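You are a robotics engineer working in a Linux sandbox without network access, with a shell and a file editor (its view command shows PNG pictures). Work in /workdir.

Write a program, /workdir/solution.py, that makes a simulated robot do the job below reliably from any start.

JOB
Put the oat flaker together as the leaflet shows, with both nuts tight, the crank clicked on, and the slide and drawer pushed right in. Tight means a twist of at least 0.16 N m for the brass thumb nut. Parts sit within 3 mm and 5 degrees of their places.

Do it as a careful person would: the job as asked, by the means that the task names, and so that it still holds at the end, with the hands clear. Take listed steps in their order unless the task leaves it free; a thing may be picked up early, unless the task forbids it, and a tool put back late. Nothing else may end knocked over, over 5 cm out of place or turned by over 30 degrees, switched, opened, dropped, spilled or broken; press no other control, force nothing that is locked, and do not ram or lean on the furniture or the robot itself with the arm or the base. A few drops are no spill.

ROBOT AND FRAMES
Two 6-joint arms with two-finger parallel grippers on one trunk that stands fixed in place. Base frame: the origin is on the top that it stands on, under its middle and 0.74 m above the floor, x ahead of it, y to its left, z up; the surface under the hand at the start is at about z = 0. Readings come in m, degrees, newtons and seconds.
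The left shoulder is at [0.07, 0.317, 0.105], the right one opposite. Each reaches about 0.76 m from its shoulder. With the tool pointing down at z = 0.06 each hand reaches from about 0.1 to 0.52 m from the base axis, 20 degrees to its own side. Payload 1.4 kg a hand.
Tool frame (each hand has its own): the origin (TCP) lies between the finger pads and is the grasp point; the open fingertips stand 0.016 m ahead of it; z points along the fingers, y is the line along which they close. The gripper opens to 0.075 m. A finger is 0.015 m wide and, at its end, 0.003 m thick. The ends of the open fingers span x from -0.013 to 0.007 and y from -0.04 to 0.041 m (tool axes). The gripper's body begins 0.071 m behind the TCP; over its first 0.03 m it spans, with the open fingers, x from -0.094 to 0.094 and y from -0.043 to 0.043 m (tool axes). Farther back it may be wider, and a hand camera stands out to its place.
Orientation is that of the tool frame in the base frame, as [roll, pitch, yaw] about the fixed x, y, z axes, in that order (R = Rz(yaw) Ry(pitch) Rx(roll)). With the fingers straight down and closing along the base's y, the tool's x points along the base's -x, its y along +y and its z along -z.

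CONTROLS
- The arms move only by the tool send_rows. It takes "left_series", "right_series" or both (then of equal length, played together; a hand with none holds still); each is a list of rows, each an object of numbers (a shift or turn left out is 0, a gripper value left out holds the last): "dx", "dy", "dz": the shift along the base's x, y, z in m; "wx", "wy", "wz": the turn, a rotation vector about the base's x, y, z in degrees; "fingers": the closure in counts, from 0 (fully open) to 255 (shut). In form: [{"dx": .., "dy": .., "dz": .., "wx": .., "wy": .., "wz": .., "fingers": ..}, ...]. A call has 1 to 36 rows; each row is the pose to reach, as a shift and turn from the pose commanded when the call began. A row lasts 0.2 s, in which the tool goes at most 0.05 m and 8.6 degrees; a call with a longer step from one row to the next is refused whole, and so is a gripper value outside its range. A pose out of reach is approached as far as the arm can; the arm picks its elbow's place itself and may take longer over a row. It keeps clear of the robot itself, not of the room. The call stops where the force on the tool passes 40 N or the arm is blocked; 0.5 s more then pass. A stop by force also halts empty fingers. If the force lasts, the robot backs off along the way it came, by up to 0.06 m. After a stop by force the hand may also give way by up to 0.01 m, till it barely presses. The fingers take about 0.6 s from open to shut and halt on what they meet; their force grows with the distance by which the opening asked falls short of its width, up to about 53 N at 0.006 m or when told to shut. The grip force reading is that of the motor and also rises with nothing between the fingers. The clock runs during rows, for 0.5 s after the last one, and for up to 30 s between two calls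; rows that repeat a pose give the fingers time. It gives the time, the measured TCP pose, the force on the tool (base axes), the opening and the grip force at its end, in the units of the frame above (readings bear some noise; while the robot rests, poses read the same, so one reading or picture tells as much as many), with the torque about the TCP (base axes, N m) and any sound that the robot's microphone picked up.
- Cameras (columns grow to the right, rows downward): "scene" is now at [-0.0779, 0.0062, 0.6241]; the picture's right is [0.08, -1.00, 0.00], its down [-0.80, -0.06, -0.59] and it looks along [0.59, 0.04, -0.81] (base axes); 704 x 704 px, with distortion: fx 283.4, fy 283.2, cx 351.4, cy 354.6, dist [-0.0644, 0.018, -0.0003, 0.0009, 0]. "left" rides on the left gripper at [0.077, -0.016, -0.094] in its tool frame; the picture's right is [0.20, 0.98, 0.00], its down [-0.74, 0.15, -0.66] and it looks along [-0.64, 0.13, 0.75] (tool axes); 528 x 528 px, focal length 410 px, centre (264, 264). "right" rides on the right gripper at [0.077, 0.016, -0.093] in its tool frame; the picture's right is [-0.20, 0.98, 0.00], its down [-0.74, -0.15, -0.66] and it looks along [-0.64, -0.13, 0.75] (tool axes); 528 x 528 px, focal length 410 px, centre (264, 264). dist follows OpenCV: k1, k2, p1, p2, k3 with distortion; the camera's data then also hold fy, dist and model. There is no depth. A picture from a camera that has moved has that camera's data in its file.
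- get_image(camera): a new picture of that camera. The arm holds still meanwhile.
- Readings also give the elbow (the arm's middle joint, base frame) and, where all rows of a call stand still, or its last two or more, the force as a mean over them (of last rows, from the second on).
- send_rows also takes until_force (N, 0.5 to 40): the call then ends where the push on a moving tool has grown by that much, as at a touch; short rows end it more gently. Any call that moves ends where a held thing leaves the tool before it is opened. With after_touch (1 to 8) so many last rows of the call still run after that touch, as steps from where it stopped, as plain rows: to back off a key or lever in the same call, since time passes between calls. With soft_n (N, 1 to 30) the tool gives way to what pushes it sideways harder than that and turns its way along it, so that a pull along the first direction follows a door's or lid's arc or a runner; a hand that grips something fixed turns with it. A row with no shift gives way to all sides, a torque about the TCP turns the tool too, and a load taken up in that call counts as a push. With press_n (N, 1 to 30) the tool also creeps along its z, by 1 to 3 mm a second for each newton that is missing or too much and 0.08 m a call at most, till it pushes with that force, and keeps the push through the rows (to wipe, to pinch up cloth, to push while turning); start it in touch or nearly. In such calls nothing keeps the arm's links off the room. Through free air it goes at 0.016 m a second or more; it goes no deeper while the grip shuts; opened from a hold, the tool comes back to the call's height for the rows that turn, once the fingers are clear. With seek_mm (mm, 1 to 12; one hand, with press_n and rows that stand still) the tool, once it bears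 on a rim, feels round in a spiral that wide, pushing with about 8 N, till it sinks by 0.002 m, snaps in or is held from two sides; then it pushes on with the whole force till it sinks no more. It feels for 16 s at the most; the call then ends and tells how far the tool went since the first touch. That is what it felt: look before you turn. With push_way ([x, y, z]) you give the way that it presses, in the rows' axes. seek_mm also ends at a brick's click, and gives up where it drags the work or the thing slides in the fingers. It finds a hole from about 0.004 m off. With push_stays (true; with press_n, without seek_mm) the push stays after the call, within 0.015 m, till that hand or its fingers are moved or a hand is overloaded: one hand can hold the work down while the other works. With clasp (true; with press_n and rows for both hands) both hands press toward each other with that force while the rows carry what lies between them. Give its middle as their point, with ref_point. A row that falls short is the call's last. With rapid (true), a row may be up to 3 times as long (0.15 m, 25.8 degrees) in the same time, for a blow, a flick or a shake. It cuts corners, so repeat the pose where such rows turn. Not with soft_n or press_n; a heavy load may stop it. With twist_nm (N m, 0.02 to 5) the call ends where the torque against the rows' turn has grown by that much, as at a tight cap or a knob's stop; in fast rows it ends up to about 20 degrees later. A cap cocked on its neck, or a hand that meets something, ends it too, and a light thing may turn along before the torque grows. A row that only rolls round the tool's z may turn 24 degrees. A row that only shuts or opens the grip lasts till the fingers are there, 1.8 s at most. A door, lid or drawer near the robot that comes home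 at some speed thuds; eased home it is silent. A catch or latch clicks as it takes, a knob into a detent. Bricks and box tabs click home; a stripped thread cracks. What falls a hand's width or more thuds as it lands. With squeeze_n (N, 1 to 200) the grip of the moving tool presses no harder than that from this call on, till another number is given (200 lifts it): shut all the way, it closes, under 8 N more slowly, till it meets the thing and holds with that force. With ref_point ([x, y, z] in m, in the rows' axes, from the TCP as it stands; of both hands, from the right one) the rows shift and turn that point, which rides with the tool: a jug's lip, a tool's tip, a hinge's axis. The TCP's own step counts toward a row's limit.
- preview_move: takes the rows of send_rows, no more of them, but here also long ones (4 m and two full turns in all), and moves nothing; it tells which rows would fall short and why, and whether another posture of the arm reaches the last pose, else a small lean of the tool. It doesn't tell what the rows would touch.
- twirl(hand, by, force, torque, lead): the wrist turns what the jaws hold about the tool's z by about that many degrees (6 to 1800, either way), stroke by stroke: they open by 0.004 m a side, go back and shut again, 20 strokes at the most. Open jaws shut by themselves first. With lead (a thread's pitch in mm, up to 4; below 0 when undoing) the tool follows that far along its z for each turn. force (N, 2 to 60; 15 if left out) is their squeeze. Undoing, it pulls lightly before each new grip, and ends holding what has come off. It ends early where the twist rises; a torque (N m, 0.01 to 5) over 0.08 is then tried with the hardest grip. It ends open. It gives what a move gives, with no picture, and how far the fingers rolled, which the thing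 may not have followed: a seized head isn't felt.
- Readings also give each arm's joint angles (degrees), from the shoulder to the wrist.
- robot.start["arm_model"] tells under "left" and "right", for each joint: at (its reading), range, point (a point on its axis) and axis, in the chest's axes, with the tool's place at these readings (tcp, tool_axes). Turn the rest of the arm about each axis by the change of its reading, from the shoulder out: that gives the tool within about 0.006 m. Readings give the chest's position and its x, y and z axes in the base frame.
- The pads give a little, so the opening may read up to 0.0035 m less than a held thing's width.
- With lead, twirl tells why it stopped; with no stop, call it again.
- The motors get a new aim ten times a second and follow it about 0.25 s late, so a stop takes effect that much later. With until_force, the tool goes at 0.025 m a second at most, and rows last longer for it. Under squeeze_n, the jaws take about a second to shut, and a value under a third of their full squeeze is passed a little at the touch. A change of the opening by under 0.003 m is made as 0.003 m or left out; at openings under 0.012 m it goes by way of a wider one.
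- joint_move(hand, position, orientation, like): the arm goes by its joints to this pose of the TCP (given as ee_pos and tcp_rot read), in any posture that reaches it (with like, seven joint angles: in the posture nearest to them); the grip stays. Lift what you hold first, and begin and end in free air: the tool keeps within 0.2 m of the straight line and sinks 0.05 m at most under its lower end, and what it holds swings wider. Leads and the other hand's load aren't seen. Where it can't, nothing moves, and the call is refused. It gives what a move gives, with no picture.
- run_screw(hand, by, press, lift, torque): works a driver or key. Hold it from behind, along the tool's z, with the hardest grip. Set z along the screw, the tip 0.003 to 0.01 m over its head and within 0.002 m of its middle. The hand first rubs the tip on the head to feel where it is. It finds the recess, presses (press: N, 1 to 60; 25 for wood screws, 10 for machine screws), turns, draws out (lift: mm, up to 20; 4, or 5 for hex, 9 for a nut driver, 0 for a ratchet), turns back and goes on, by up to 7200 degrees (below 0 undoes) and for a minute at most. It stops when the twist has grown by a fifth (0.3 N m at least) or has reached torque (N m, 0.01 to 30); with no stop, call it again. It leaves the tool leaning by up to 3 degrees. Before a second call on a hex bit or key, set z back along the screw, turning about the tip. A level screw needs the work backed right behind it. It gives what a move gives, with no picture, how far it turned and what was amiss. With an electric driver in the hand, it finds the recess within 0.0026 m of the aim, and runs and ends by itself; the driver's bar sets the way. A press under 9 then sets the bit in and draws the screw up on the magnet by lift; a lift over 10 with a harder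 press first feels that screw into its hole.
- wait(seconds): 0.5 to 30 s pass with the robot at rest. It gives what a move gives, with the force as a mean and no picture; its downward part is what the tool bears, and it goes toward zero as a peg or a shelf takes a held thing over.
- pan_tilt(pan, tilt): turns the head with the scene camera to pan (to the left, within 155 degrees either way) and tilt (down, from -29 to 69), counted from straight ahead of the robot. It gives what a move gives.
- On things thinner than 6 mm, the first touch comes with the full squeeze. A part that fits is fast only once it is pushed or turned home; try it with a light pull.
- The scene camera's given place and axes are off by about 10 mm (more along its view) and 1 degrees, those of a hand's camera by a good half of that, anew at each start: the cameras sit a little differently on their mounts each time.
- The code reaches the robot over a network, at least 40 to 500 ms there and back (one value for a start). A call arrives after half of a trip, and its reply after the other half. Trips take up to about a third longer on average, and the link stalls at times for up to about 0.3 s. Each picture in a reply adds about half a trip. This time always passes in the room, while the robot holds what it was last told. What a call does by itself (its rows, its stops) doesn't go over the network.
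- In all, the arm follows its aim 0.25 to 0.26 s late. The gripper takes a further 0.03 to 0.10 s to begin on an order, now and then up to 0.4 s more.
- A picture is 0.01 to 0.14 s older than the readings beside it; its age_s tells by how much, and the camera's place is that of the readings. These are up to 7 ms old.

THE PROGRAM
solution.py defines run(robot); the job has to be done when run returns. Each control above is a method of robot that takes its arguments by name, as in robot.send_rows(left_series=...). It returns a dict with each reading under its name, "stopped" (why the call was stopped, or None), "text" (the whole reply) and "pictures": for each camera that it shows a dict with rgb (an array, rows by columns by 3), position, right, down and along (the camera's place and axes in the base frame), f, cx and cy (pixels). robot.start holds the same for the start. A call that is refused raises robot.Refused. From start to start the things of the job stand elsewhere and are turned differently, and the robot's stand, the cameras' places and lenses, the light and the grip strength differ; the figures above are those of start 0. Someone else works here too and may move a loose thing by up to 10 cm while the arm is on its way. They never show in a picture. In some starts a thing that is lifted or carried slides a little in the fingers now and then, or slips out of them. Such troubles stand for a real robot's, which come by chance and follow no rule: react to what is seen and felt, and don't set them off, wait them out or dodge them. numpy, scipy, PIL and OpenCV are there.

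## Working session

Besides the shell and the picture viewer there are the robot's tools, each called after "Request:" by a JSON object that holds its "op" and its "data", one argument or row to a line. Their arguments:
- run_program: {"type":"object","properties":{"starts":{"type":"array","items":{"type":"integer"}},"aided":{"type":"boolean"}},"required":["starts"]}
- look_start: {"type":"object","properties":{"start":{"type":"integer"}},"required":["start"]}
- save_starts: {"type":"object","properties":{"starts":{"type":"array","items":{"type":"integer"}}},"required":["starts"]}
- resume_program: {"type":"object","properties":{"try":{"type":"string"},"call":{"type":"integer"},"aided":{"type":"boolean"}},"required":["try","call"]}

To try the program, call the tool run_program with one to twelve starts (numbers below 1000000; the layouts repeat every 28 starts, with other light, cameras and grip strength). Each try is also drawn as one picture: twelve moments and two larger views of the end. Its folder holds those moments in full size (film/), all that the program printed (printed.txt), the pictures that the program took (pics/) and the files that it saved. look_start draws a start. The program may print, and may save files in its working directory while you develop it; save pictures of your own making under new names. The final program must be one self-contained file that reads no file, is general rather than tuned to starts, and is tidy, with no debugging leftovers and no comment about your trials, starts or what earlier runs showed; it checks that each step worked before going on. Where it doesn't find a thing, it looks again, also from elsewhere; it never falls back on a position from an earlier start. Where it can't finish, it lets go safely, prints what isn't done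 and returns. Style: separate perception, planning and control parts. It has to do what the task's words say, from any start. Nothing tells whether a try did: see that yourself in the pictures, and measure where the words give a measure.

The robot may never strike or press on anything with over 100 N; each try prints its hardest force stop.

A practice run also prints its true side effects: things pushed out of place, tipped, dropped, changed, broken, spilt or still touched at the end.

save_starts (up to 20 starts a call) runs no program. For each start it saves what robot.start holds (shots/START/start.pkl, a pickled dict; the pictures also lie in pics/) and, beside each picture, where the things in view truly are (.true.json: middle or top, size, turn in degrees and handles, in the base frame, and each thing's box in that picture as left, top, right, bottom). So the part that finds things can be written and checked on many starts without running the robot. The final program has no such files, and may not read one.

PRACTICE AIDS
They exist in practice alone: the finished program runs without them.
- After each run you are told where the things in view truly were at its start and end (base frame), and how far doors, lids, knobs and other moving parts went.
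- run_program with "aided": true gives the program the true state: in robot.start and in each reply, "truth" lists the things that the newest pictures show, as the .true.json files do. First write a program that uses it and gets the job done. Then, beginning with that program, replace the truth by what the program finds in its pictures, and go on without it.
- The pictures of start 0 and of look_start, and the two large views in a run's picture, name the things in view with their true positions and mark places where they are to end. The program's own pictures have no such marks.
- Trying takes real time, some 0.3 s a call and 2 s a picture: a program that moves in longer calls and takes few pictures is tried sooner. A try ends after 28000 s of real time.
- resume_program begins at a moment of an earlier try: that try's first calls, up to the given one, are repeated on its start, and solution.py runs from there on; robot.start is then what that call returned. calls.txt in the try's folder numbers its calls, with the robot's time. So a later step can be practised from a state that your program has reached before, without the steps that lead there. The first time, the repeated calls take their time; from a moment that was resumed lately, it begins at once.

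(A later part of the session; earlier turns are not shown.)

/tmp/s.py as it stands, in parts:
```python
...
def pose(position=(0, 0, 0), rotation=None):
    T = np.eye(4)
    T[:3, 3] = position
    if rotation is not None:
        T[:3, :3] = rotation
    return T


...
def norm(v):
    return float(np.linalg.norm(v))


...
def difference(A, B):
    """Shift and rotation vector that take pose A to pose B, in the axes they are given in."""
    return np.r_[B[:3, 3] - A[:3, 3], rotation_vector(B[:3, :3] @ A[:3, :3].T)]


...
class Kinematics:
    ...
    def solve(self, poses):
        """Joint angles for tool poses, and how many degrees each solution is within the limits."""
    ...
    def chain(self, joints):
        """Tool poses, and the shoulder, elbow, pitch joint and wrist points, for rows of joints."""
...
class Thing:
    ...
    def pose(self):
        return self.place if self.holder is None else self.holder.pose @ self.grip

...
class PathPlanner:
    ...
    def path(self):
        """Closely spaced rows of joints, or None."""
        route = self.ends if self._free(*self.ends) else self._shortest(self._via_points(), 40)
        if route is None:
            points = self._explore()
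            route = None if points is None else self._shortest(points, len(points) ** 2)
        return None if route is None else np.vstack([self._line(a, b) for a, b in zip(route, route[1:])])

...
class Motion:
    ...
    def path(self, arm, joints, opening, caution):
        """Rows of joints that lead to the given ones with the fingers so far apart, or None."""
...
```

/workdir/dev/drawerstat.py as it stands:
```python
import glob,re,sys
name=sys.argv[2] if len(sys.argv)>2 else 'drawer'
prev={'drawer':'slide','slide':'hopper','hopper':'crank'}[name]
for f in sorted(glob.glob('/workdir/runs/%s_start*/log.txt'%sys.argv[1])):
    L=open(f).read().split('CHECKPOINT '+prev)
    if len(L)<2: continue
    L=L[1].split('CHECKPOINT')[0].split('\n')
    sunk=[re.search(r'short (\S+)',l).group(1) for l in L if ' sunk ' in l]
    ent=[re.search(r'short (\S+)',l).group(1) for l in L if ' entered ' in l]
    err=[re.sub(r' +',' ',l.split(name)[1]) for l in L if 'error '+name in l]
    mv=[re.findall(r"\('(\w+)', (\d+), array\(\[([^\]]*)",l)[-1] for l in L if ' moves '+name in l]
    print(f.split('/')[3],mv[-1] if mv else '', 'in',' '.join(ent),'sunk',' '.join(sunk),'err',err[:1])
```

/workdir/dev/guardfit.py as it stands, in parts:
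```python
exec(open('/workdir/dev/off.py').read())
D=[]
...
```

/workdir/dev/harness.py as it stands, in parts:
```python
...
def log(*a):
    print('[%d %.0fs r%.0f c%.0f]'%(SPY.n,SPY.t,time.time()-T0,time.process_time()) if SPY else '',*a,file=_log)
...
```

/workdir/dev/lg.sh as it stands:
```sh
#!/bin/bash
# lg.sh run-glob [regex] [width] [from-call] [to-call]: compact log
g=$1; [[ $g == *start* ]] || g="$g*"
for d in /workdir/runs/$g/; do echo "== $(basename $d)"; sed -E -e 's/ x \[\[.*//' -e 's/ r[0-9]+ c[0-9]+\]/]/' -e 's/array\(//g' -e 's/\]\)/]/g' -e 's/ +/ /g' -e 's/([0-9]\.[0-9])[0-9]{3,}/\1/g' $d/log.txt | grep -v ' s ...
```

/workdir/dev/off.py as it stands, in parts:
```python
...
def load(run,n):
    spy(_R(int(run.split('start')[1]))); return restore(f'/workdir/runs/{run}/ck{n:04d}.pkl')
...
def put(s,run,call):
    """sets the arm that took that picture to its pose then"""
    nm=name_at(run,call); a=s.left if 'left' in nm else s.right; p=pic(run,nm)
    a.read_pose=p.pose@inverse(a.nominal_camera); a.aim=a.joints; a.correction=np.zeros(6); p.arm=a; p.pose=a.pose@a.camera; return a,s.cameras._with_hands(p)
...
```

Request:
{"op": "run_program", "data": {
  "starts": [122,124,127,132,133,134,135,136,137,138,139,140]
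}}

```text
start 122: the program ran to its end; ended at 1615 s after 893 calls; force stops 0; side effects: none; picture: runs/068_start122/film.png
truly, at the start (base frame, m): bronze bush middle [0.413, 0.337, 0.011], turned -59.0 degrees; bronze bush middle [0.228, 0.097, 0.011], turned 179.0 degrees; bronze bush middle [0.478, -0.035, 0.011], turned -59.0 degrees; bronze bush middle [0.197, 0.0, 0.011], turned 48.0 degrees; long roller middle [0.454, 0.15, 0.024], turned -174.0 degrees; short roller middle [0.516, 0.162, 0.024], turned 6.0 degrees; clear guard middle [0.33, 0.237, 0.035], turned -79.0 degrees; clear guard middle [0.377, 0.247, 0.035], turned -79.0 degrees; bearing clamp middle [0.498, 0.338, 0.012], turned 158.0 degrees; oat hopper middle [0.492, -0.168, 0.056], turned 150.0 degrees; feed slide middle [0.211, -0.377, 0.009], turned -71.0 degrees; hopper lid middle [0.466, -0.366, 0.02], turned -93.0 degrees; flake drawer middle [0.256, -0.542, 0.029], turned -48.0 degrees; brass thumb nut middle [0.092, -0.085, 0.008], turned -55.0 degrees; brass thumb nut middle [0.282, -0.11, 0.008], turned 71.0 degrees; flaker crank middle [0.33, -0.2, 0.01], turned -2.0 degrees
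truly, at the end (base frame, m): bronze bush middle [0.365, 0.051, 0.119], turned 90.0 degrees; long roller middle [0.334, -0.005, 0.119], turned 0.0 degrees; short roller middle [0.365, 0.001, 0.118], turned 0.0 degrees; bearing clamp middle [0.35, -0.052, 0.136], turned -90.0 degrees; clear guard middle [0.312, 0.0, 0.108], turned -90.0 degrees; bearing clamp middle [0.349, 0.051, 0.136], turned 90.0 degrees; oat hopper middle [0.35, 0.0, 0.188], turned -91.0 degrees; feed slide middle [0.339, 0.0, 0.167], turned -92.0 degrees; hopper lid middle [0.35, 0.0, 0.257], turned -1.0 degrees; flake drawer middle [0.33, -0.001, 0.047], turned -90.0 degrees; brass thumb nut middle [0.35, -0.051, 0.156], turned -73.0 degrees; brass thumb nut middle [0.35, 0.051, 0.156], turned 106.0 degrees; flaker crank middle [0.333, -0.115, 0.081], turned 179.0 degrees; follower middle [0.275, -0.975, 0.02], turned -90.0 degrees
The flaker is put together.

start 124: the program ran to its end; ended at 1412 s after 867 calls; force stops 0; side effects: none; picture: runs/068_start124/film.png
truly, at the start (base frame, m): bronze bush middle [0.101, 0.066, 0.011], turned -95.0 degrees; bronze bush middle [0.474, -0.126, 0.011], turned -31.0 degrees; bronze bush middle [0.233, 0.14, 0.011], turned 89.0 degrees; bronze bush middle [0.234, 0.067, 0.011], turned 81.0 degrees; long roller middle [0.403, 0.058, 0.024], turned -145.0 degrees; short roller middle [0.451, 0.098, 0.024], turned 35.0 degrees; clear guard middle [0.365, 0.296, 0.035], turned -79.0 degrees; bearing clamp middle [0.19, 0.229, 0.012], turned -107.0 degrees; clear guard middle [0.412, 0.306, 0.035], turned -79.0 degrees; bearing clamp middle [0.489, 0.359, 0.012], turned -132.0 degrees; oat hopper middle [0.592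, -0.155, 0.056], turned -119.0 degrees; feed slide middle [0.338, -0.345, 0.009], turned 100.0 degrees; hopper lid middle [0.582, -0.341, 0.02], turned -35.0 degrees; flake drawer middle [0.382, -0.509, 0.029], turned -126.0 degrees; brass thumb nut middle [0.149, -0.184, 0.008], turned 10.0 degrees; flaker crank middle [0.294, -0.246, 0.01], turned -9.0 degrees
truly, at the end (base frame, m): bronze bush middle [0.334, -0.049, 0.119], turned 90.0 degrees; long roller middle [0.335, -0.105, 0.118], turned 0.0 degrees; short roller middle [0.365, -0.099, 0.118], turned 0.0 degrees; bearing clamp middle [0.35, -0.049, 0.136], turned -90.0 degrees; clear guard middle [0.312, -0.1, 0.108], turned -90.0 degrees; bearing clamp middle [0.35, -0.151, 0.136], turned 91.0 degrees; oat hopper middle [0.35, -0.099, 0.188], turned -90.0 degrees; feed slide middle [0.338, -0.099, 0.167], turned -90.0 degrees; hopper lid middle [0.35, -0.1, 0.257], turned 0.0 degrees; flake drawer middle [0.329, -0.1, 0.047], turned -91.0 degrees; brass thumb nut middle [0.35, -0.049, 0.156], turned 53.0 degrees; flaker crank middle [0.336, -0.215, 0.081], turned 4.0 degrees
The flaker is put together.

start 127: the program ran to its end; ended at 1780 s after 904 calls; force stops 0; side effects: none; picture: runs/068_start127/film.png
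truly, at the start (base frame, m): bronze bush middle [0.202, 0.216, 0.011], turned 31.0 degrees; bronze bush middle [0.555, -0.074, 0.011], turned -51.0 degrees; bronze bush middle [0.427, -0.094, 0.011], turned 68.0 degrees; long roller middle [0.448, 0.132, 0.024], turned 178.0 degrees; short roller middle [0.511, 0.136, 0.024], turned -2.0 degrees; clear guard middle [0.287, 0.317, 0.035], turned -105.0 degrees; bearing clamp middle [0.496, 0.46, 0.012], turned -173.0 degrees; clear guard middle [0.334, 0.305, 0.035], turned -105.0 degrees; oat hopper middle [0.522, -0.21, 0.056], turned -176.0 degrees; feed slide middle [0.355, -0.268, 0.009], turned -58.0 degrees; hopper lid middle [0.477, -0.427, 0.02], turned -89.0 degrees; flake drawer middle [0.322, -0.419, 0.029], turned 29.0 degrees; brass thumb nut middle [0.149, -0.106, 0.008], turned 104.0 degrees; brass thumb nut middle [0.128, -0.191, 0.008], turned -50.0 degrees; flaker crank middle [0.332, -0.149, 0.01], turned -14.0 degrees; slotted block middle [0.311, 0.311, 0.009], turned -105.0 degrees
truly, at the end (base frame, m): bronze bush middle [0.365, 0.051, 0.119], turned -90.0 degrees; long roller middle [0.335, -0.005, 0.119], turned 0.0 degrees; short roller middle [0.365, 0.0, 0.119], turned 0.0 degrees; clear guard middle [0.312, 0.0, 0.108], turned 90.0 degrees; bearing clamp middle [0.35, -0.051, 0.136], turned 90.0 degrees; bearing clamp middle [0.35, 0.05, 0.136], turned 90.0 degrees; oat hopper middle [0.35, 0.0, 0.188], turned -90.0 degrees; feed slide middle [0.339, -0.001, 0.167], turned -90.0 degrees; hopper lid middle [0.35, -0.001, 0.257], turned 0.0 degrees; flake drawer middle [0.33, -0.001, 0.047], turned -90.0 degrees; brass thumb nut middle [0.35, 0.051, 0.156], turned 158.0 degrees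; brass thumb nut middle [0.35, -0.051, 0.156], turned 69.0 degrees; flaker crank middle [0.335, -0.115, 0.081], turned 180.0 degrees; follower middle [0.275, -0.975, 0.02], turned -90.0 degrees
The flaker is put together.

start 132: the program ran to its end; ended at 1626 s after 906 calls; force stops 0; side effects: none; picture: runs/068_start132/film.png
truly, at the start (base frame, m): bronze bush middle [0.223, -0.116, 0.011], turned 156.0 degrees; bronze bush middle [0.119, 0.099, 0.011], turned -62.0 degrees; bronze bush middle [0.173, 0.0, 0.011], turned -38.0 degrees; bronze bush middle [0.49, -0.007, 0.011], turned 157.0 degrees; long roller middle [0.444, 0.191, 0.024], turned -169.0 degrees; short roller middle [0.504, 0.21, 0.024], turned 12.0 degrees; clear guard middle [0.236, 0.238, 0.035], turned -82.0 degrees; bearing clamp middle [0.318, 0.154, 0.012], turned 37.0 degrees; clear guard middle [0.283, 0.245, 0.035], turned -82.0 degrees; bearing clamp middle [0.376, 0.427, 0.012], turned 40.0 degrees; oat hopper middle [0.494, -0.135, 0.056], turned -156.0 degrees; feed slide middle [0.246, -0.352, 0.009], turned -37.0 degrees; hopper lid middle [0.478, -0.465, 0.02], turned 2.0 degrees; flake drawer middle [0.331, -0.506, 0.029], turned 171.0 degrees; brass thumb nut middle [0.215, -0.175, 0.008], turned -75.0 degrees; brass thumb nut middle [0.132, -0.142, 0.008], turned 37.0 degrees
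truly, at the end (base frame, m): bronze bush middle [0.335, 0.001, 0.119], turned 90.0 degrees; long roller middle [0.335, -0.055, 0.118], turned 0.0 degrees; short roller middle [0.365, -0.049, 0.119], turned 0.0 degrees; clear guard middle [0.312, -0.05, 0.108], turned -90.0 degrees; bearing clamp middle [0.35, 0.001, 0.136], turned 90.0 degrees; bearing clamp middle [0.35, -0.101, 0.136], turned 91.0 degrees; oat hopper middle [0.35, -0.049, 0.188], turned -90.0 degrees; feed slide middle [0.339, -0.049, 0.167], turned -90.0 degrees; hopper lid middle [0.35, -0.05, 0.257], turned 90.0 degrees; flake drawer middle [0.33, -0.049, 0.047], turned -90.0 degrees; brass thumb nut middle [0.35, 0.001, 0.156], turned -29.0 degrees; flaker crank middle [0.336, -0.165, 0.081], turned 1.0 degrees
The flaker is put together.

start 133: the program ran to its end; ended at 1668 s after 921 calls; force stops 0; side effects: none; picture: runs/068_start133/film.png
truly, at the start (base frame, m): bronze bush middle [0.487, -0.014, 0.011], turned -85.0 degrees; bronze bush middle [0.24, 0.11, 0.011], turned 73.0 degrees; bronze bush middle [0.417, 0.467, 0.011], turned 54.0 degrees; long roller middle [0.432, 0.24, 0.024], turned 163.0 degrees; short roller middle [0.494, 0.228, 0.024], turned -17.0 degrees; clear guard middle [0.246, 0.376, 0.035], turned -60.0 degrees; bearing clamp middle [0.251, 0.516, 0.012], turned 118.0 degrees; clear guard middle [0.287, 0.4, 0.035], turned -60.0 degrees; bearing clamp middle [0.267, 0.193, 0.012], turned -168.0 degrees; oat hopper middle [0.545, -0.133, 0.056], turned -166.0 degrees; feed slide middle [0.329, -0.277, 0.009], turned 106.0 degrees; hopper lid middle [0.592, -0.349, 0.02], turned -12.0 degrees; flake drawer middle [0.23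, -0.41, 0.029], turned -67.0 degrees; brass thumb nut middle [0.163, -0.032, 0.008], turned -28.0 degrees; brass thumb nut middle [0.191, -0.159, 0.008], turned -112.0 degrees; flaker crank middle [0.281, -0.168, 0.01], turned -25.0 degrees
truly, at the end (base frame, m): bronze bush middle [0.366, 0.051, 0.119], turned -90.0 degrees; long roller middle [0.334, -0.005, 0.118], turned -1.0 degrees; short roller middle [0.365, -0.001, 0.118], turned 0.0 degrees; bearing clamp middle [0.35, -0.052, 0.136], turned 89.0 degrees; clear guard middle [0.312, 0.0, 0.108], turned -90.0 degrees; bearing clamp middle [0.35, 0.051, 0.136], turned -90.0 degrees; oat hopper middle [0.351, 0.001, 0.188], turned -90.0 degrees; feed slide middle [0.339, 0.001, 0.167], turned -90.0 degrees; hopper lid middle [0.35, 0.001, 0.257], turned 90.0 degrees; flake drawer middle [0.33, 0.0, 0.047], turned -90.0 degrees; brass thumb nut middle [0.35, 0.051, 0.156], turned 18.0 degrees; brass thumb nut middle [0.35, -0.051, 0.156], turned -65.0 degrees; flaker crank middle [0.333, -0.115, 0.081], turned 175.0 degrees; slotted block middle [0.264, 0.387, 0.009], turned -60.0 degrees; follower middle [0.275, -0.975, 0.02], turned -90.0 degrees
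The flaker is put together.

start 134: the program ran to its end; ended at 1701 s after 995 calls; force stops 0; side effects: none; picture: runs/068_start134/film.png
truly, at the start (base frame, m): bronze bush middle [0.203, -0.058, 0.011], turned -176.0 degrees; bronze bush middle [0.23, -0.005, 0.011], turned 175.0 degrees; bronze bush middle [0.247, 0.176, 0.011], turned -107.0 degrees; bronze bush middle [0.52, 0.221, 0.011], turned -124.0 degrees; long roller middle [0.381, 0.204, 0.024], turned 166.0 degrees; short roller middle [0.443, 0.194, 0.024], turned -14.0 degrees; clear guard middle [0.266, 0.352, 0.035], turned -102.0 degrees; bearing clamp middle [0.381, 0.401, 0.012], turned -144.0 degrees; clear guard middle [0.313, 0.343, 0.035], turned -102.0 degrees; oat hopper middle [0.542, -0.027, 0.056], turned -169.0 degrees; feed slide middle [0.394, -0.327, 0.009], turned 54.0 degrees; hopper lid middle [0.594, -0.292, 0.02], turned -117.0 degrees; flake drawer middle [0.189, -0.414, 0.029], turned -139.0 degrees; brass thumb nut middle [0.226, -0.117, 0.008], turned -152.0 degrees; brass thumb nut middle [0.243, -0.163, 0.008], turned 83.0 degrees; flaker crank middle [0.386, -0.181, 0.01], turned -6.0 degrees
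truly, at the end (base frame, m): long roller middle [0.334, -0.005, 0.119], turned 0.0 degrees; short roller middle [0.366, 0.0, 0.118], turned -180.0 degrees; clear guard middle [0.312, 0.0, 0.108], turned 90.0 degrees; bearing clamp middle [0.35, 0.051, 0.136], turned -90.0 degrees; bearing clamp middle [0.35, -0.05, 0.136], turned -90.0 degrees; oat hopper middle [0.35, 0.001, 0.188], turned -91.0 degrees; feed slide middle [0.339, 0.002, 0.167], turned -91.0 degrees; hopper lid middle [0.35, 0.0, 0.257], turned -91.0 degrees; flake drawer middle [0.33, -0.001, 0.047], turned -90.0 degrees; brass thumb nut middle [0.35, 0.051, 0.156], turned -114.0 degrees; brass thumb nut middle [0.35, -0.051, 0.156], turned 94.0 degrees; flaker crank middle [0.334, -0.115, 0.081], turned 4.0 degrees; slotted block middle [0.285, 0.348, 0.009], turned -101.0 degrees; follower middle [0.275, -0.975, 0.02], turned -90.0 degrees
The flaker is put together.

start 135: the program ran to its end; ended at 1454 s after 866 calls; force stops 0; side effects: none; picture: runs/068_start135/film.png
truly, at the start (base frame, m): bronze bush middle [0.232, -0.108, 0.011], turned -114.0 degrees; long roller middle [0.391, 0.301, 0.024], turned -176.0 degrees; short roller middle [0.453, 0.312, 0.024], turned 5.0 degrees; clear guard middle [0.207, 0.338, 0.035], turned -98.0 degrees; clear guard middle [0.254, 0.331, 0.035], turned -98.0 degrees; oat hopper middle [0.56, -0.113, 0.056], turned -63.0 degrees; feed slide middle [0.432, -0.241, 0.009], turned -84.0 degrees; hopper lid middle [0.429, -0.383, 0.02], turned 76.0 degrees; flake drawer middle [0.254, -0.376, 0.029], turned -161.0 degrees; brass thumb nut middle [0.151, -0.005, 0.008], turned -178.0 degrees; brass thumb nut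 middle [0.065, -0.066, 0.008], turned 72.0 degrees; flaker crank middle [0.342, -0.135, 0.01], turned -5.0 degrees; roller rest middle [0.422, 0.31, 0.012], turned -85.0 degrees; slotted block middle [0.23, 0.334, 0.009], turned -98.0 degrees; leaflet middle [0.628, 0.382, 0.133], turned -89.0 degrees; noodle bowl middle [0.66, -0.48, 0.043], turned -90.0 degrees
truly, at the end (base frame, m): bronze bush middle [0.335, -0.001, 0.119], turned 90.0 degrees; long roller middle [0.334, 0.044, 0.118], turned 0.0 degrees; short roller middle [0.365, 0.05, 0.118], turned 0.0 degrees; clear guard middle [0.312, 0.05, 0.108], turned 90.0 degrees; bearing clamp middle [0.349, -0.001, 0.136], turned 90.0 degrees; bearing clamp middle [0.35, 0.101, 0.136], turned 90.0 degrees; oat hopper middle [0.35, 0.05, 0.188], turned -90.0 degrees; feed slide middle [0.338, 0.051, 0.167], turned -90.0 degrees; hopper lid middle [0.349, 0.05, 0.257], turned 180.0 degrees; flake drawer middle [0.33, 0.05, 0.047], turned -90.0 degrees; brass thumb nut middle [0.35, 0.101, 0.156], turned -126.0 degrees; brass thumb nut middle [0.35, -0.001, 0.156], turned 19.0 degrees; flaker crank middle [0.333, -0.065, 0.082], turned 180.0 degrees; follower middle [0.275, -0.925, 0.02], turned -90.0 degrees; slotted block middle [0.223, 0.336, 0.009], turned -98.0 degrees
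The flaker is put together.

start 136: the program ran to its end; ended at 1682 s after 978 calls; force stops 0; side effects: none; picture: runs/068_start136/film.png
truly, at the start (base frame, m): bronze bush middle [0.147, 0.086, 0.011], turned 61.0 degrees; bronze bush middle [0.176, 0.234, 0.011], turned -120.0 degrees; bronze bush middle [0.207, -0.001, 0.011], turned 134.0 degrees; bronze bush middle [0.496, 0.136, 0.011], turned -130.0 degrees; long roller middle [0.391, 0.359, 0.024], turned -163.0 degrees; short roller middle [0.449, 0.383, 0.024], turned 17.0 degrees; clear guard middle [0.166, 0.454, 0.035], turned -98.0 degrees; clear guard middle [0.214, 0.447, 0.035], turned -98.0 degrees; bearing clamp middle [0.308, 0.55, 0.012], turned -88.0 degrees; oat hopper middle [0.625, 0.095, 0.056], turned 168.0 degrees; feed slide middle [0.423, -0.182, 0.009], turned -14.0 degrees; hopper lid middle [0.639, -0.176, 0.02], turned -29.0 degrees; flake drawer middle [0.36, -0.321, 0.029], turned -60.0 degrees; brass thumb nut middle [0.221, 0.103, 0.008], turned -40.0 degrees; brass thumb nut middle [0.234, -0.157, 0.008], turned -100.0 degrees; flaker crank middle [0.364, -0.067, 0.01], turned 0.0 degrees
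truly, at the end (base frame, m): bronze bush middle [0.335, 0.049, 0.119], turned -89.0 degrees; bronze bush middle [0.366, 0.049, 0.119], turned -90.0 degrees; long roller middle [0.335, 0.095, 0.118], turned 1.0 degrees; short roller middle [0.365, 0.1, 0.119], turned 0.0 degrees; clear guard middle [0.312, 0.1, 0.108], turned 90.0 degrees; bearing clamp middle [0.35, 0.049, 0.136], turned 90.0 degrees; bearing clamp middle [0.35, 0.151, 0.136], turned -90.0 degrees; oat hopper middle [0.35, 0.099, 0.188], turned -90.0 degrees; feed slide middle [0.338, 0.099, 0.167], turned -90.0 degrees; hopper lid middle [0.349, 0.098, 0.257], turned 0.0 degrees; flake drawer middle [0.33, 0.101, 0.047], turned -90.0 degrees; brass thumb nut middle [0.35, 0.151, 0.156], turned 2.0 degrees; brass thumb nut middle [0.35, 0.049, 0.156], turned -67.0 degrees; flaker crank middle [0.336, -0.015, 0.081], turned 1.0 degrees; slotted block middle [0.189, 0.45, 0.009], turned -99.0 degrees
The flaker is put together.

start 137: the program ran to its end; ended at 1753 s after 1059 calls; force stops 1, the hardest at 45 N; side effects: none; picture: runs/068_start137/film.png
truly, at the start (base frame, m): bronze bush middle [0.248, -0.048, 0.011], turned -43.0 degrees; bronze bush middle [0.115, 0.147, 0.011], turned 42.0 degrees; bronze bush middle [0.14, 0.034, 0.011], turned 1.0 degrees; long roller middle [0.423, 0.258, 0.024], turned -153.0 degrees; short roller middle [0.476, 0.292, 0.024], turned 27.0 degrees; clear guard middle [0.344, 0.461, 0.035], turned -121.0 degrees; bearing clamp middle [0.262, 0.221, 0.012], turned -49.0 degrees; clear guard middle [0.385, 0.436, 0.035], turned -121.0 degrees; bearing clamp middle [0.186, 0.489, 0.012], turned -28.0 degrees; oat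 hopper middle [0.621, -0.088, 0.056], turned 6.0 degrees; feed slide middle [0.295, -0.215, 0.009], turned 73.0 degrees; hopper lid middle [0.587, -0.289, 0.02], turned -69.0 degrees; flake drawer middle [0.39, -0.369, 0.029], turned 77.0 degrees; brass thumb nut middle [0.216, -0.119, 0.008], turned 106.0 degrees; brass thumb nut middle [0.138, -0.163, 0.008], turned 23.0 degrees; flaker crank middle [0.332, -0.12, 0.01], turned -5.0 degrees
truly, at the end (base frame, m): bronze bush middle [0.334, -0.001, 0.119], turned -90.0 degrees; long roller middle [0.334, 0.044, 0.118], turned -1.0 degrees; short roller middle [0.365, 0.05, 0.118], turned 0.0 degrees; clear guard middle [0.312, 0.05, 0.108], turned 90.0 degrees; bearing clamp middle [0.349, 0.101, 0.136], turned -90.0 degrees; bearing clamp middle [0.35, -0.002, 0.136], turned -90.0 degrees; oat hopper middle [0.35, 0.049, 0.188], turned -91.0 degrees; feed slide middle [0.338, 0.049, 0.167], turned -91.0 degrees; hopper lid middle [0.349, 0.048, 0.257], turned -1.0 degrees; flake drawer middle [0.33, 0.05, 0.047], turned -90.0 degrees; brass thumb nut middle [0.35, 0.101, 0.156], turned 174.0 degrees; brass thumb nut middle [0.35, -0.001, 0.156], turned 71.0 degrees; flaker crank middle [0.334, -0.065, 0.081], turned 0.0 degrees; follower middle [0.275, -0.925, 0.02], turned -90.0 degrees; slotted block middle [0.363, 0.448, 0.009], turned -121.0 degrees
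The flaker is put together.

start 138: the program ran to its end; ended at 1571 s after 893 calls; force stops 0; side effects: none; picture: runs/068_start138/film.png
truly, at the start (base frame, m): bronze bush middle [0.226, 0.059, 0.011], turned -57.0 degrees; bronze bush middle [0.484, 0.429, 0.011], turned 124.0 degrees; bronze bush middle [0.475, -0.043, 0.011], turned 42.0 degrees; bronze bush middle [0.116, -0.108, 0.011], turned 48.0 degrees; long roller middle [0.407, 0.265, 0.024], turned 155.0 degrees; short roller middle [0.466, 0.244, 0.024], turned -25.0 degrees; clear guard middle [0.251, 0.233, 0.035], turned -67.0 degrees; bearing clamp middle [0.125, 0.183, 0.012], turned -15.0 degrees; clear guard middle [0.295, 0.252, 0.035], turned -67.0 degrees; bearing clamp middle [0.286, 0.417, 0.012], turned 124.0 degrees; oat hopper middle [0.565, -0.153, 0.056], turned -165.0 degrees; feed slide middle [0.323, -0.259, 0.009], turned -84.0 degrees; hopper lid middle [0.462, -0.449, 0.02], turned 107.0 degrees; flake drawer middle [0.205, -0.414, 0.029], turned -61.0 degrees; brass thumb nut middle [0.307, -0.154, 0.008], turned -99.0 degrees; brass thumb nut middle [0.187, -0.244, 0.008], turned 19.0 degrees
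truly, at the end (base frame, m): bronze bush middle [0.335, 0.051, 0.119], turned -90.0 degrees; long roller middle [0.334, -0.005, 0.118], turned -1.0 degrees; short roller middle [0.365, 0.0, 0.118], turned 0.0 degrees; bearing clamp middle [0.35, 0.05, 0.136], turned 90.0 degrees; clear guard middle [0.312, 0.0, 0.108], turned -90.0 degrees; bearing clamp middle [0.35, -0.05, 0.136], turned 90.0 degrees; oat hopper middle [0.349, 0.0, 0.188], turned -90.0 degrees; feed slide middle [0.338, -0.001, 0.167], turned -90.0 degrees; hopper lid middle [0.349, -0.001, 0.257], turned 180.0 degrees; flake drawer middle [0.33, 0.001, 0.047], turned -90.0 degrees; brass thumb nut middle [0.35, 0.051, 0.156], turned -54.0 degrees; brass thumb nut middle [0.35, -0.051, 0.156], turned 11.0 degrees; flaker crank middle [0.333, -0.115, 0.081], turned 11.0 degrees; follower middle [0.275, -0.975, 0.02], turned -90.0 degrees
The flaker is put together.

start 139: the program ran to its end; ended at 1628 s after 933 calls; force stops 0; side effects: none; picture: runs/068_start139/film.png
truly, at the start (base frame, m): bronze bush middle [0.328, 0.031, 0.011], turned -128.0 degrees; bronze bush middle [0.234, 0.314, 0.011], turned 21.0 degrees; bronze bush middle [0.263, 0.152, 0.011], turned -111.0 degrees; bronze bush middle [0.495, 0.372, 0.011], turned 51.0 degrees; long roller middle [0.437, 0.149, 0.024], turned -166.0 degrees; short roller middle [0.497, 0.17, 0.024], turned 14.0 degrees; clear guard middle [0.219, 0.236, 0.035], turned -96.0 degrees; bearing clamp middle [0.307, 0.344, 0.012], turned -153.0 degrees; clear guard middle [0.267, 0.231, 0.035], turned -96.0 degrees; bearing clamp middle [0.501, 0.448, 0.012], turned 128.0 degrees; oat hopper middle [0.569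, -0.158, 0.056], turned 173.0 degrees; feed slide middle [0.241, -0.339, 0.009], turned 170.0 degrees; hopper lid middle [0.468, -0.385, 0.02], turned 98.0 degrees; flake drawer middle [0.162, -0.478, 0.029], turned -11.0 degrees; brass thumb nut middle [0.257, -0.214, 0.008], turned -62.0 degrees; brass thumb nut middle [0.217, -0.162, 0.008], turned 125.0 degrees
truly, at the end (base frame, m): bronze bush middle [0.365, -0.049, 0.119], turned -90.0 degrees; bronze bush middle [0.334, -0.049, 0.119], turned 90.0 degrees; long roller middle [0.334, -0.105, 0.118], turned 0.0 degrees; short roller middle [0.365, -0.099, 0.119], turned 0.0 degrees; clear guard middle [0.312, -0.1, 0.108], turned -90.0 degrees; bearing clamp middle [0.35, -0.048, 0.136], turned -90.0 degrees; bearing clamp middle [0.35, -0.151, 0.136], turned 90.0 degrees; oat hopper middle [0.35, -0.099, 0.188], turned -90.0 degrees; feed slide middle [0.339, -0.098, 0.167], turned -90.0 degrees; hopper lid middle [0.35, -0.098, 0.257], turned 180.0 degrees; flake drawer middle [0.33, -0.1, 0.047], turned -90.0 degrees; brass thumb nut middle [0.35, -0.049, 0.156], turned 150.0 degrees; flaker crank middle [0.335, -0.215, 0.081], turned 2.0 degrees
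The flaker is put together.

start 140: the program ran to its end; ended at 1827 s after 938 calls; force stops 0; side effects: none; picture: runs/068_start140/film.png
truly, at the start (base frame, m): bronze bush middle [0.239, 0.005, 0.011], turned -32.0 degrees; bronze bush middle [0.336, 0.433, 0.011], turned -167.0 degrees; bronze bush middle [0.25, 0.19, 0.011], turned -81.0 degrees; bronze bush middle [0.273, 0.601, 0.011], turned -26.0 degrees; long roller middle [0.386, 0.261, 0.024], turned -168.0 degrees; short roller middle [0.446, 0.28, 0.024], turned 12.0 degrees; clear guard middle [0.22, 0.431, 0.035], turned -99.0 degrees; bearing clamp middle [0.472, 0.466, 0.012], turned -42.0 degrees; clear guard middle [0.267, 0.423, 0.035], turned -99.0 degrees; bearing clamp middle [0.296, 0.317, 0.012], turned 73.0 degrees; oat hopper middle [0.539, 0.021, 0.056], turned -166.0 degrees; feed slide middle [0.234, -0.181, 0.009], turned 147.0 degrees; hopper lid middle [0.536, -0.271, 0.02], turned -86.0 degrees; flake drawer middle [0.227, -0.362, 0.029], turned 21.0 degrees; brass thumb nut middle [0.119, -0.019, 0.008], turned 84.0 degrees; brass thumb nut middle [0.139, -0.115, 0.008], turned 13.0 degrees
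truly, at the end (base frame, m): bronze bush middle [0.365, 0.101, 0.119], turned 90.0 degrees; bronze bush middle [0.335, -0.001, 0.119], turned -89.0 degrees; long roller middle [0.335, 0.045, 0.118], turned 0.0 degrees; short roller middle [0.365, 0.049, 0.118], turned 0.0 degrees; clear guard middle [0.312, 0.05, 0.108], turned 90.0 degrees; bearing clamp middle [0.35, -0.001, 0.136], turned -89.0 degrees; bearing clamp middle [0.349, 0.102, 0.136], turned 90.0 degrees; oat hopper middle [0.35, 0.05, 0.188], turned -91.0 degrees; feed slide middle [0.339, 0.051, 0.167], turned -91.0 degrees; hopper lid middle [0.35, 0.049, 0.257], turned -1.0 degrees; flake drawer middle [0.33, 0.05, 0.047], turned -90.0 degrees; brass thumb nut middle [0.35, 0.101, 0.156], turned 177.0 degrees; brass thumb nut middle [0.35, -0.001, 0.156], turned 60.0 degrees; flaker crank middle [0.336, -0.065, 0.081], turned 1.0 degrees; slotted block middle [0.24, 0.427, 0.009], turned -98.0 degrees; follower middle [0.275, -0.925, 0.02], turned -90.0 degrees
The flaker is put together.
```

```bash
cd /workdir && ls snap | tail -3 && cp -r src snap/s20
N=14 dev/lg.sh 068 'TROUBLE|BUG|no path|shove|retrace|leant|stopped in|SQUAR|rocked' 150; python3 dev/drawerstat.py '068' drawer | cut -c1-150
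```

```text
s17
s18
s19
== 068_start122
[78 163s] shove bush [494.25 -37.65 10.54] [-23.1 9.57 0. ] left [ 0.11 -0.41 -0.91]
[278 482s] rocked short 3.8
[751 1354s] rocked short 1.1
[876 1583s] rocked short 3.1
== 068_start124
== 068_start127
[83 166s] TROUBLE back left bush the hand cannot get at the bush
[212 405s] rocked short 0.9
[238 459s] TROUBLE front right bush the bush is no longer where it lay
[749 1478s] rocked short 3.2
[888 1753s] rocked short 3.2
== 068_start132
[89 166s] TROUBLE back left bush the bush is no longer where it lay
[176 318s] TROUBLE front left bush the bush is not where it lay
[441 723s] rocked short -1.6
[695 1269s] call send_rows {} stopped: stopped in row 1 (right hand): the held thing left the tool; the commanded pose is now the measured one | stopp
== 068_start133
[196 356s] shove bush [424.23 -49.23 10.55] [ -0. -90. 0.] left [-0.15 -0.55 -0.82]
[737 1354s] rocked short 2.6
== 068_start134
[183 292s] call send_rows {} stopped: stopped in row 3 (left hand): the held thing left the tool; the commanded pose is now the measured one | stopped
[183 292s] TROUBLE short roller an arm was stopped: stopped in row 3 (left hand): the held thing left the tool; the commanded pose is now the measured
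[185 293s] call send_rows {} stopped: stopped in row 1 (left hand): the held thing left the tool; the commanded pose is now the measured one | stopped
[185 293s] TROUBLE short roller an arm was stopped: stopped in row 1 (left hand): the held thing left the tool; the commanded pose is now the measured
[240 380s] rocked short 9.0
[310 492s] TROUBLE back guard the guard does not go in
[723 1262s] call send_rows {} stopped: stopped in row 23 (right hand): the held thing left the tool; the commanded pose is now the measured one | stop
[723 1262s] TROUBLE slide an arm was stopped: stopped in row 23 (right hand): the held thing left the tool; the commanded pose is now the measured one
[793 1386s] TROUBLE slide the slide sticks
[816 1412s] rocked short 2.8
[825 1432s] TROUBLE slide the slide sticks
== 068_start135
[203 322s] rocked short 3.5
[259 399s] rocked short 1.3
== 068_start136
[237 331s] rocked short 8.3
[655 1130s] TROUBLE hopper the hand cannot get at the hopper
[692 1190s] call send_rows {} stopped: stopped in row 3 (left hand): the held thing left the tool; the commanded pose is now the measured one | stoppe
[692 1190s] TROUBLE hopper an arm was stopped: stopped in row 3 (left hand): the held thing left the tool; the commanded pose is now the measured one
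[858 1466s] call send_rows {} stopped: stopped in row 5 (right hand): the held thing left the tool; the commanded pose is now the measured one | stopp
[858 1466s] TROUBLE drawer an arm was stopped: stopped in row 5 (right hand): the held thing left the tool; the commanded pose is now the measured one
[967 1666s] rocked short 2.9
== 068_start137
[129 223s] call send_rows {} stopped: stopped in row 3 (right hand): the held thing left the tool; the commanded pose is now the measured one | stoppe
[129 223s] TROUBLE back right bush an arm was stopped: stopped in row 3 (right hand): the held thing left the tool; the commanded pose is now the meas
[221 361s] rocked short 3.5
[224 364s] TROUBLE front right bush an arm was stopped: left hand out of reach, approached as far as the arm can
[402 599s] call send_rows {} stopped: stopped in row 1 (left hand): the held thing left the tool; the commanded pose is now the measured one | stopped
[402 599s] TROUBLE left clamp an arm was stopped: stopped in row 1 (left hand): the held thing left the tool; the commanded pose is now the measured o
[446 654s] call send_rows {} stopped: stopped in row 3 (left hand): the held thing left the tool; the commanded pose is now the measured one | stopped
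[446 654s] TROUBLE right clamp an arm was stopped: stopped in row 3 (left hand): the held thing left the tool; the commanded pose is now the measured 
[680 1151s] call send_rows {} stopped: stopped in row 13 (left hand): the held thing left the tool; the commanded pose is now the measured one | stopp
[680 1151s] TROUBLE right nut an arm was stopped: stopped in row 13 (left hand): the held thing left the tool; the commanded pose is now the measured 
[793 1308s] call send_rows {} stopped: stopped in row 4 (right hand): the held thing left the tool; the commanded pose is now the measured one | stopp
[793 1308s] TROUBLE hopper an arm was stopped: stopped in row 4 (right hand): the held thing left the tool; the commanded pose is now the measured one
[890 1449s] rocked short 4.4
[982 1610s] call send_rows {} stopped: stopped in row 22 (right hand): the force on the tool passed its limit at 45 N (the readings are from after the
== 068_start138
[74 143s] TROUBLE back left bush the bush is not where it lay
== 068_start139
[113 193s] TROUBLE back right bush the bush is no longer where it lay
[220 339s] call send_rows {} stopped: stopped in row 5 (right hand): the held thing left the tool; the commanded pose is now the measured one | stoppe
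[220 339s] TROUBLE front right bush an arm was stopped: stopped in row 5 (right hand): the held thing left the tool; the commanded pose is now the mea
[234 379s] shove bush [246.29 -62.5 10.85] [-34.44 83.15 0. ] right [ 0.18 0.68 -0.71]
[248 420s] shove bush [243.81 -10.99 10.85] [-34.44 83.15 0. ] right [ 0.15 0.55 -0.82]
[277 475s] rocked short -0.2
== 068_start140
[689 1356s] rocked short 4.4
[708 1394s] TROUBLE hopper the hopper sits badly
068_start122 ('left', '61', '-0.01, -0.87, -0.5 ') in 0.7 sunk -0.4 err [' [-50.14 0.6 0.89 0.09 -0.03 0.12]']
068_start124 ('right', '95', '-0.02,  0.87, -0.5 ') in 2.4 sunk 2.6 -3.2 err [' [-44.76 -0.54 1. 0.2 -0. 0.45]']
068_start127 ('right', '73', ' 0.  , -0.17, -0.98') in 2.2 sunk -0.6 err [' [-48.49 0.19 0.27 -0.1 0.09 -0. ]']
068_start132 ('right', '95', '-0.  ,  0.87, -0.5 ') in 2.5 sunk 0.1 err [' [-47.01 0.65 0.46 -0.08 -0.02 -0.81]']
068_start133 ('left', '61', ' 0.  , -0.87, -0.5 ') in 1.3 sunk -0.5 err [' [-44.95 -0.46 0.63 0.06 -0.22 0.39]']
068_start134 ('right', '95', ' 0.01,  0.86, -0.5 ') in 2.0 sunk 1.3 -3.3 err [' [-44.06 -0.16 0.37 0.4 0.07 0.28]']
068_start135 ('left', '61', ' 0.01, -0.87, -0.5 ') in 2.0 sunk -0.6 err [' [-45.34 -2.81 0.85 -0.11 -0.26 0.77]']
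068_start136 ('left', '84', '-0.01,  0.34, -0.94') in 1.3 sunk -0.8 err [' [-46.02 -1.62 0.13 -0.16 -0.27 -0.53]']
068_start137 ('left', '61', ' 0.  , -0.87, -0.5 ') in 0.7 sunk 0.3 err [' [-49.24 0.38 0.9 0.17 0.09 -0.15]']
068_start138 ('left', '61', '-0.02, -0.87, -0.5 ') in 2.4 sunk 0.1 err [' [-46.9 1.28 0.35 0.01 -0.2 0.27]']
068_start139 ('right', '69', ' 0.01, -0.34, -0.94') in 1.7 sunk -0.1 err [' [-47.23 0.05 0.26 0.57 0.08 -0.2 ]']
068_start140 ('left', '82', '-0.  ,  0.17, -0.98') in 2.5 sunk -0.0 err [' [-46.85 -0.46 -0.04 0.24 0.35 -0.1 ]']
```

```bash
cd /workdir && N=14 dev/lg.sh 068_start137 '.' 260 972 990; N=10 dev/lg.sh 068_start137 '.' 200 217 226; N=60 dev/lg.sh 068_start134 'moves|closed|entered|sunk|rocked|TROUB|pushed|error|sight' 150 760 870; N=30 dev/lg.sh 068_start140 'moves|closed|entered|sunk|rocked|TROUB|pushed|error' 150 680 740
```

```text
== 068_start137
[973 1576s] fit inspect drawer 0.72/474 frame 0.65/508
[973 1576s] error drawer [-49.24 0.38 0.9 0.17 0.09 -0.15]
[980 1604s] fit align frame 0.75/448 drawer 0.80/270
[982 1610s] call send_rows {} stopped: stopped in row 22 (right hand): the force on the tool passed its limit at 45 N (the readings are from after the stop); the commanded pose is now the measured one | stops so far: 1, the hardest at 45 N / stopped in row 22 
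[982 1610s] pushed 0.7 stopped in row 22 (right hand): the force on the tool passed its limit at 45 N (the readings are from after the stop); the commanded pose is now the measured one [-42.02 -0.99 3.19 1.16 0.07 3.43] [-1.2 -0.7 -0.2]
== 068_start137
[219 355s] fit sight bush 0.65/363 frame 0.76/950
[219 355s] hover [-4.43 -0.05 -3.67 0.03 1.07 -0.72] [ 0.1 -0.54 -0. ]
[219 355s] has_room bush 24.8 3.4
[220 359s] entered 2 short 4.7 [ 2.26 -0.27 4.81 -0.3 -0.67 -0.24] [-1.5 2.9 -0.7]
[221 361s] rocked short 3.5
[222 362s] sunk 1.5 short 14.6 [ 0.25 -0.5 14.79 -1.03 -1.34 -0.71] [ 0.5 -2. 8.5]
[223 363s] call send_rows {} stopped: None | left hand out of reach, approached as far as the arm can: row 1 (row 1: the arm would meet the other arm; short by 0.006 m and 1.0 degrees)
[224 364s] TROUBLE front right bush an arm was stopped: left hand out of reach, approached as far as the arm can
[224 364s] has_room bush 18.1 3.9
[224 364s] has_room bush 25.7 3.9
== 068_start134
[761 1337s] closed 29.2 28.8 [-1.06 -0.33 -0.36 -0.02 -0.5 0.08] [ 0.7 -0.3 1.5]
[763 1338s] fit sight slide 0.78/126
[781 1360s] fit sight slide 0.79/126 hopper 0.83/145
[783 1362s] fit sight slide 0.82/126 hopper 0.90/100
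[784 1366s] entered 0 short 2.3 [-2.29 0.7 -0.07 0.02 -0.07 -0.09] [-1.5 2.3 -2.1]
[785 1368s] sunk 1.5 short 31.3 [-31.57 1.07 -2.55 -0.03 6.24 -1.84] [-8.6 2.1 -2. ]
[786 1370s] sunk 3 short 32.3 [-32.65 0.9 -2.3 0.39 2.35 -1.07] [-4.8 2.9 -2.1]
[787 1373s] sunk 3 short 32.3 [-32.61 1.74 -0.97 0.39 2.55 -0.96] [-6.3 2.1 -2.5]
[788 1375s] sunk 4 short 32.3 [-32.76 1.62 -1.21 0.65 2.13 -1.24] [-5.1 0.3 0.2]
[789 1378s] sunk 4 short 31.7 [-32.14 1.11 -1.06 0.3 2.26 -1.21] [-6.8 2.7 -2.2]
[790 1381s] sunk 4 short 31.2 [-31.57 1.75 -0.5 0.39 2.35 -1.16] [-7.2 3.5 -1.2]
[793 1386s] TROUBLE slide the slide sticks
[812 1404s] fit sight slide 0.74/127 hopper 0.92/118
[814 1406s] fit sight slide 0.74/127 hopper 0.90/99
[815 1410s] entered 0 short 3.4 [-3.5 0.91 -1. 0.14 0.36 -0.32] [-1.7 2.3 -1.7]
[816 1412s] rocked short 2.8
[817 1414s] sunk 1.5 short 32.8 [-33.08 1.49 -2.75 0.03 6.87 -2.03] [-11. 3.9 -0.7]
[818 1416s] sunk 3 short 33.7 [-34.04 0.92 -2.89 0.41 2.48 -0.99] [-5.6 2.5 -3. ]
[819 1419s] sunk 3 short 33.7 [-34.11 1.74 -1.25 0.48 2.37 -1.21] [-4.9 0.9 -0.2]
[820 1421s] sunk 4 short 33.5 [-33.97 2. -1.31 0.39 2.28 -1.26] [-5.3 0.5 0.5]
[821 1424s] sunk 4 short 33.3 [-33.67 1.36 -1.71 0.38 2.28 -1.06] [-5.2 1.5 -2.1]
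[822 1427s] sunk 4 short 32.7 [-33.12 0.93 -1.02 0.28 2.09 -1. ] [-6. 0.1 -1.7]
[825 1432s] TROUBLE slide the slide sticks
[835 1446s] moves slide [279.89 497.83 8.6 ] [('left', 8, [ 0.5 , -0.01, -0.87], [260.12, -2.93])]
[841 1455s] closed 29.2 28.8 [-1.28 0.16 -0.8 -0.12 -0.28 -0.05] [0.6 0.1 0.5]
[843 1456s] fit sight slide 0.86/118
[860 1475s] fit sight slide 0.84/348 hopper 0.89/1021
[863 1478s] fit sight slide 0.84/355 hopper 0.87/1000
[864 1483s] entered 0 short 1.2 [-1.29 0.05 1.03 -0.02 0.26 -0.2 ] [-0.3 2.2 -2.9]
[865 1485s] sunk 1.5 short -1.3 [ 1.24 0.34 0.7 -0.13 0.12 -0.05] [-0.9 2.2 -2. ]
[870 1488s] error slide [-39.03 1.07 -0.49 0.2 1.31 -0.13]
== 068_start140
[688 1353s] entered 0 short 7.6 [ 4.83 -0.48 7.58 -1.01 -1.5 0.27] [ 0. -3.3 3.5]
[689 1356s] rocked short 4.4
[690 1357s] sunk 1.5 short 2.4 [ 7.54 -0.95 2.44 -0.52 -1.64 0.49] [ 0.1 2.7 -4.8]
[691 1359s] sunk 3 short 0.1 [ 6.71 -1.74 0.13 -0.1 -1.37 0.14] [ 0.8 2.8 -3.7]
[696 1363s] error hopper [ 6.93 -2.39 0.1 -0.3 -1.15 -0.64]
[703 1378s] error hopper [ 8.58 -0.23 -0.54 0.14 -1.42 -0.07]
[708 1394s] error hopper [ 8.76 0.53 -0.75 0.04 -1.27 0.02]
[708 1394s] TROUBLE hopper the hopper sits badly
[713 1404s] error hopper [ 9.13 -0.16 -0.59 -0.23 -1.5 -0.08]
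[718 1416s] error hopper [ 8.84 0.54 -0.99 -0.14 -1.13 0.01]
[718 1416s] moves hopper [346.47 54.93 187.92] [('left', 22, [ 0.64, 0.01, -0.77], [338.63, 54.27])]
[726 1433s] closed 5.8 5.9 [ 0.5 1.57 0.89 -0.21 0.19 0.07] [ 0.1 -0.5 3.5]
```

```bash
cd /workdir && cat > /tmp/a.py <<'E'
exec(open('/workdir/dev/off.py').read())
for run in sorted(os.path.basename(d) for d in glob.glob('/workdir/runs/06[78]_start*')+glob.glob('/workdir/runs/063_start111')):
    L=open('/workdir/runs/%s/log.txt'%run).read().split('\n')
    try: i0=[i for i,l in enumerate(L) if 'CHECKPOINT slide' in l][0]
    except IndexError: continue
    n0=int(L[i0][1:].split()[0])
    al=[l for l in L[i0:] if 'fit align' in l and 'drawer' in l]
    if not al: continue
    c=int(al[0][1:].split()[0]); s=load(run,n0); a,p=put(s,run,c)
    out=[]
    for d in (0,0.04,0.07):
        T=pose(X*d)@a.pose; q=a.kin.solve(T)[0][0]
        Ts=a.kin.chain(q+np.vstack([np.zeros(6),.01*np.eye(6)]))[0]
        J=np.array([difference(Ts[0],t)*[1,1,1,np.pi/180,np.pi/180,np.pi/180] for t in Ts[1:]]).T/np.radians(.01)
        fr=np.radians(Arm.FRICTION)*Arm.STIFFNESS
        amp=np.abs(np.linalg.inv(J.T)[:3])@fr
        C=(J[:3]/Arm.STIFFNESS)@J[:3].T
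        out.append('%s amp %.0f kx %.1f/%.1f'%(q.round().astype(int).tolist() if d==.07 else '',norm(amp),1e-3/C[0,0],np.linalg.inv(C)[0,0]*1e-3))
    f=[l for l in L[i0:] if 'pushed' in l]
    print(run[2:3],run[-3:],a.side[0],a.pose[:3,2].round(1),out[0],out[2],'STOP' if any('stopped' in l for l in f) else max(round(abs(float(l.split('[')[-1].replace(']','').split()[0]))) for l in f))
E
python3 /tmp/a.py
```

```text
3 111 r [ 0.9  0.2 -0.4]  amp 10 kx 0.5/2.0 [62, -33, 166, -9, 129, 54] amp 9 kx 0.5/2.9 STOP
7 120 r [ 0.7  0.  -0.7]  amp 6 kx 0.3/0.4 [69, 3, 122, 34, 131, 94] amp 6 kx 0.3/0.4 22
7 121 l [ 0.9 -0.2 -0.4]  amp 10 kx 0.5/2.2 [-60, -34, 167, -9, 53, -54] amp 9 kx 0.5/3.2 25
7 123 r [ 0.9  0.2 -0.4]  amp 9 kx 0.5/2.1 [63, -32, 166, -9, 131, 51] amp 9 kx 0.5/2.9 8
7 125 r [ 0.8  0.2 -0.6]  amp 8 kx 0.4/1.1 [70, -25, 154, 8, 131, 32] amp 7 kx 0.4/1.3 7
7 126 l [ 0.7 -0.4 -0.6]  amp 6 kx 0.4/0.8 [-69, -3, 140, -4, 60, 3] amp 6 kx 0.4/0.8 8
7 127 l [ 0.7 -0.  -0.7]  amp 6 kx 0.3/0.4 [-69, 2, 123, 32, 50, -94] amp 6 kx 0.3/0.5 14
7 128 r [ 0.6  0.4 -0.7]  amp 6 kx 0.3/0.5 [70, -1, 130, 12, 117, 0] amp 6 kx 0.3/0.5 8
7 129 r [ 0.7  0.4 -0.6]  amp 6 kx 0.4/0.8 [69, -3, 139, -1, 123, 1] amp 6 kx 0.4/0.8 11
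7 130 r [ 0.9  0.2 -0.4]  amp 10 kx 0.5/2.1 [62, -34, 167, -10, 127, 54] amp 9 kx 0.5/3.1 STOP
7 131 r [ 0.7  0.4 -0.6]  amp 6 kx 0.4/0.8 [70, -3, 139, -3, 122, -5] amp 6 kx 0.4/0.8 10
8 122 l [ 0.9 -0.2 -0.4]  amp 7 kx 0.4/1.1 [-69, -4, 152, -15, 45, -84] amp 7 kx 0.4/1.3 10
8 124 r [ 0.9 -0.  -0.4]  amp 9 kx 0.6/1.5 [65, -18, 156, 7, 145, 69] amp 7 kx 0.5/1.9 3
8 127 l [ 0.7 -0.  -0.7]  amp 6 kx 0.3/0.4 [-69, 2, 123, 32, 50, -94] amp 6 kx 0.3/0.5 8
8 132 l [ 0.8 -0.5 -0.4]  amp 6 kx 0.3/0.9 [-68, 0, 151, -32, 57, -79] amp 6 kx 0.3/0.9 10
8 133 l [ 0.7  0.  -0.7]  amp 6 kx 0.3/0.4 [-69, 4, 122, 33, 50, -90] amp 6 kx 0.3/0.4 9
8 134 l [ 0.7 -0.4 -0.6]  amp 6 kx 0.4/0.8 [-69, -3, 139, -4, 59, 6] amp 6 kx 0.4/0.8 12
8 135 l [ 0.9 -0.2 -0.4]  amp 8 kx 0.5/1.8 [-66, -14, 162, -21, 44, -85] amp 8 kx 0.4/2.0 10
8 136 r [ 0.8  0.5 -0.3]  amp 5 kx 0.3/0.7 [71, 17, 145, -48, 133, 74] amp 6 kx 0.3/0.8 13
8 137 r [ 0.8  0.5 -0.3]  amp 6 kx 0.3/0.9 [69, 15, 160, -64, 126, 103] amp 6 kx 0.3/0.9 STOP
8 138 l [ 0.7 -0.4 -0.6]  amp 7 kx 0.3/0.9 [-58, -9, 150, -8, 67, -78] amp 7 kx 0.3/0.9 11
8 139 r [ 0.9  0.2 -0.4]  amp 10 kx 0.5/2.0 [62, -33, 166, -10, 130, 54] amp 9 kx 0.5/2.9 10
8 140 r [ 0.8  0.5 -0.4]  amp 6 kx 0.3/0.8 [70, 0, 150, -31, 126, 79] amp 6 kx 0.3/0.9 10
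```

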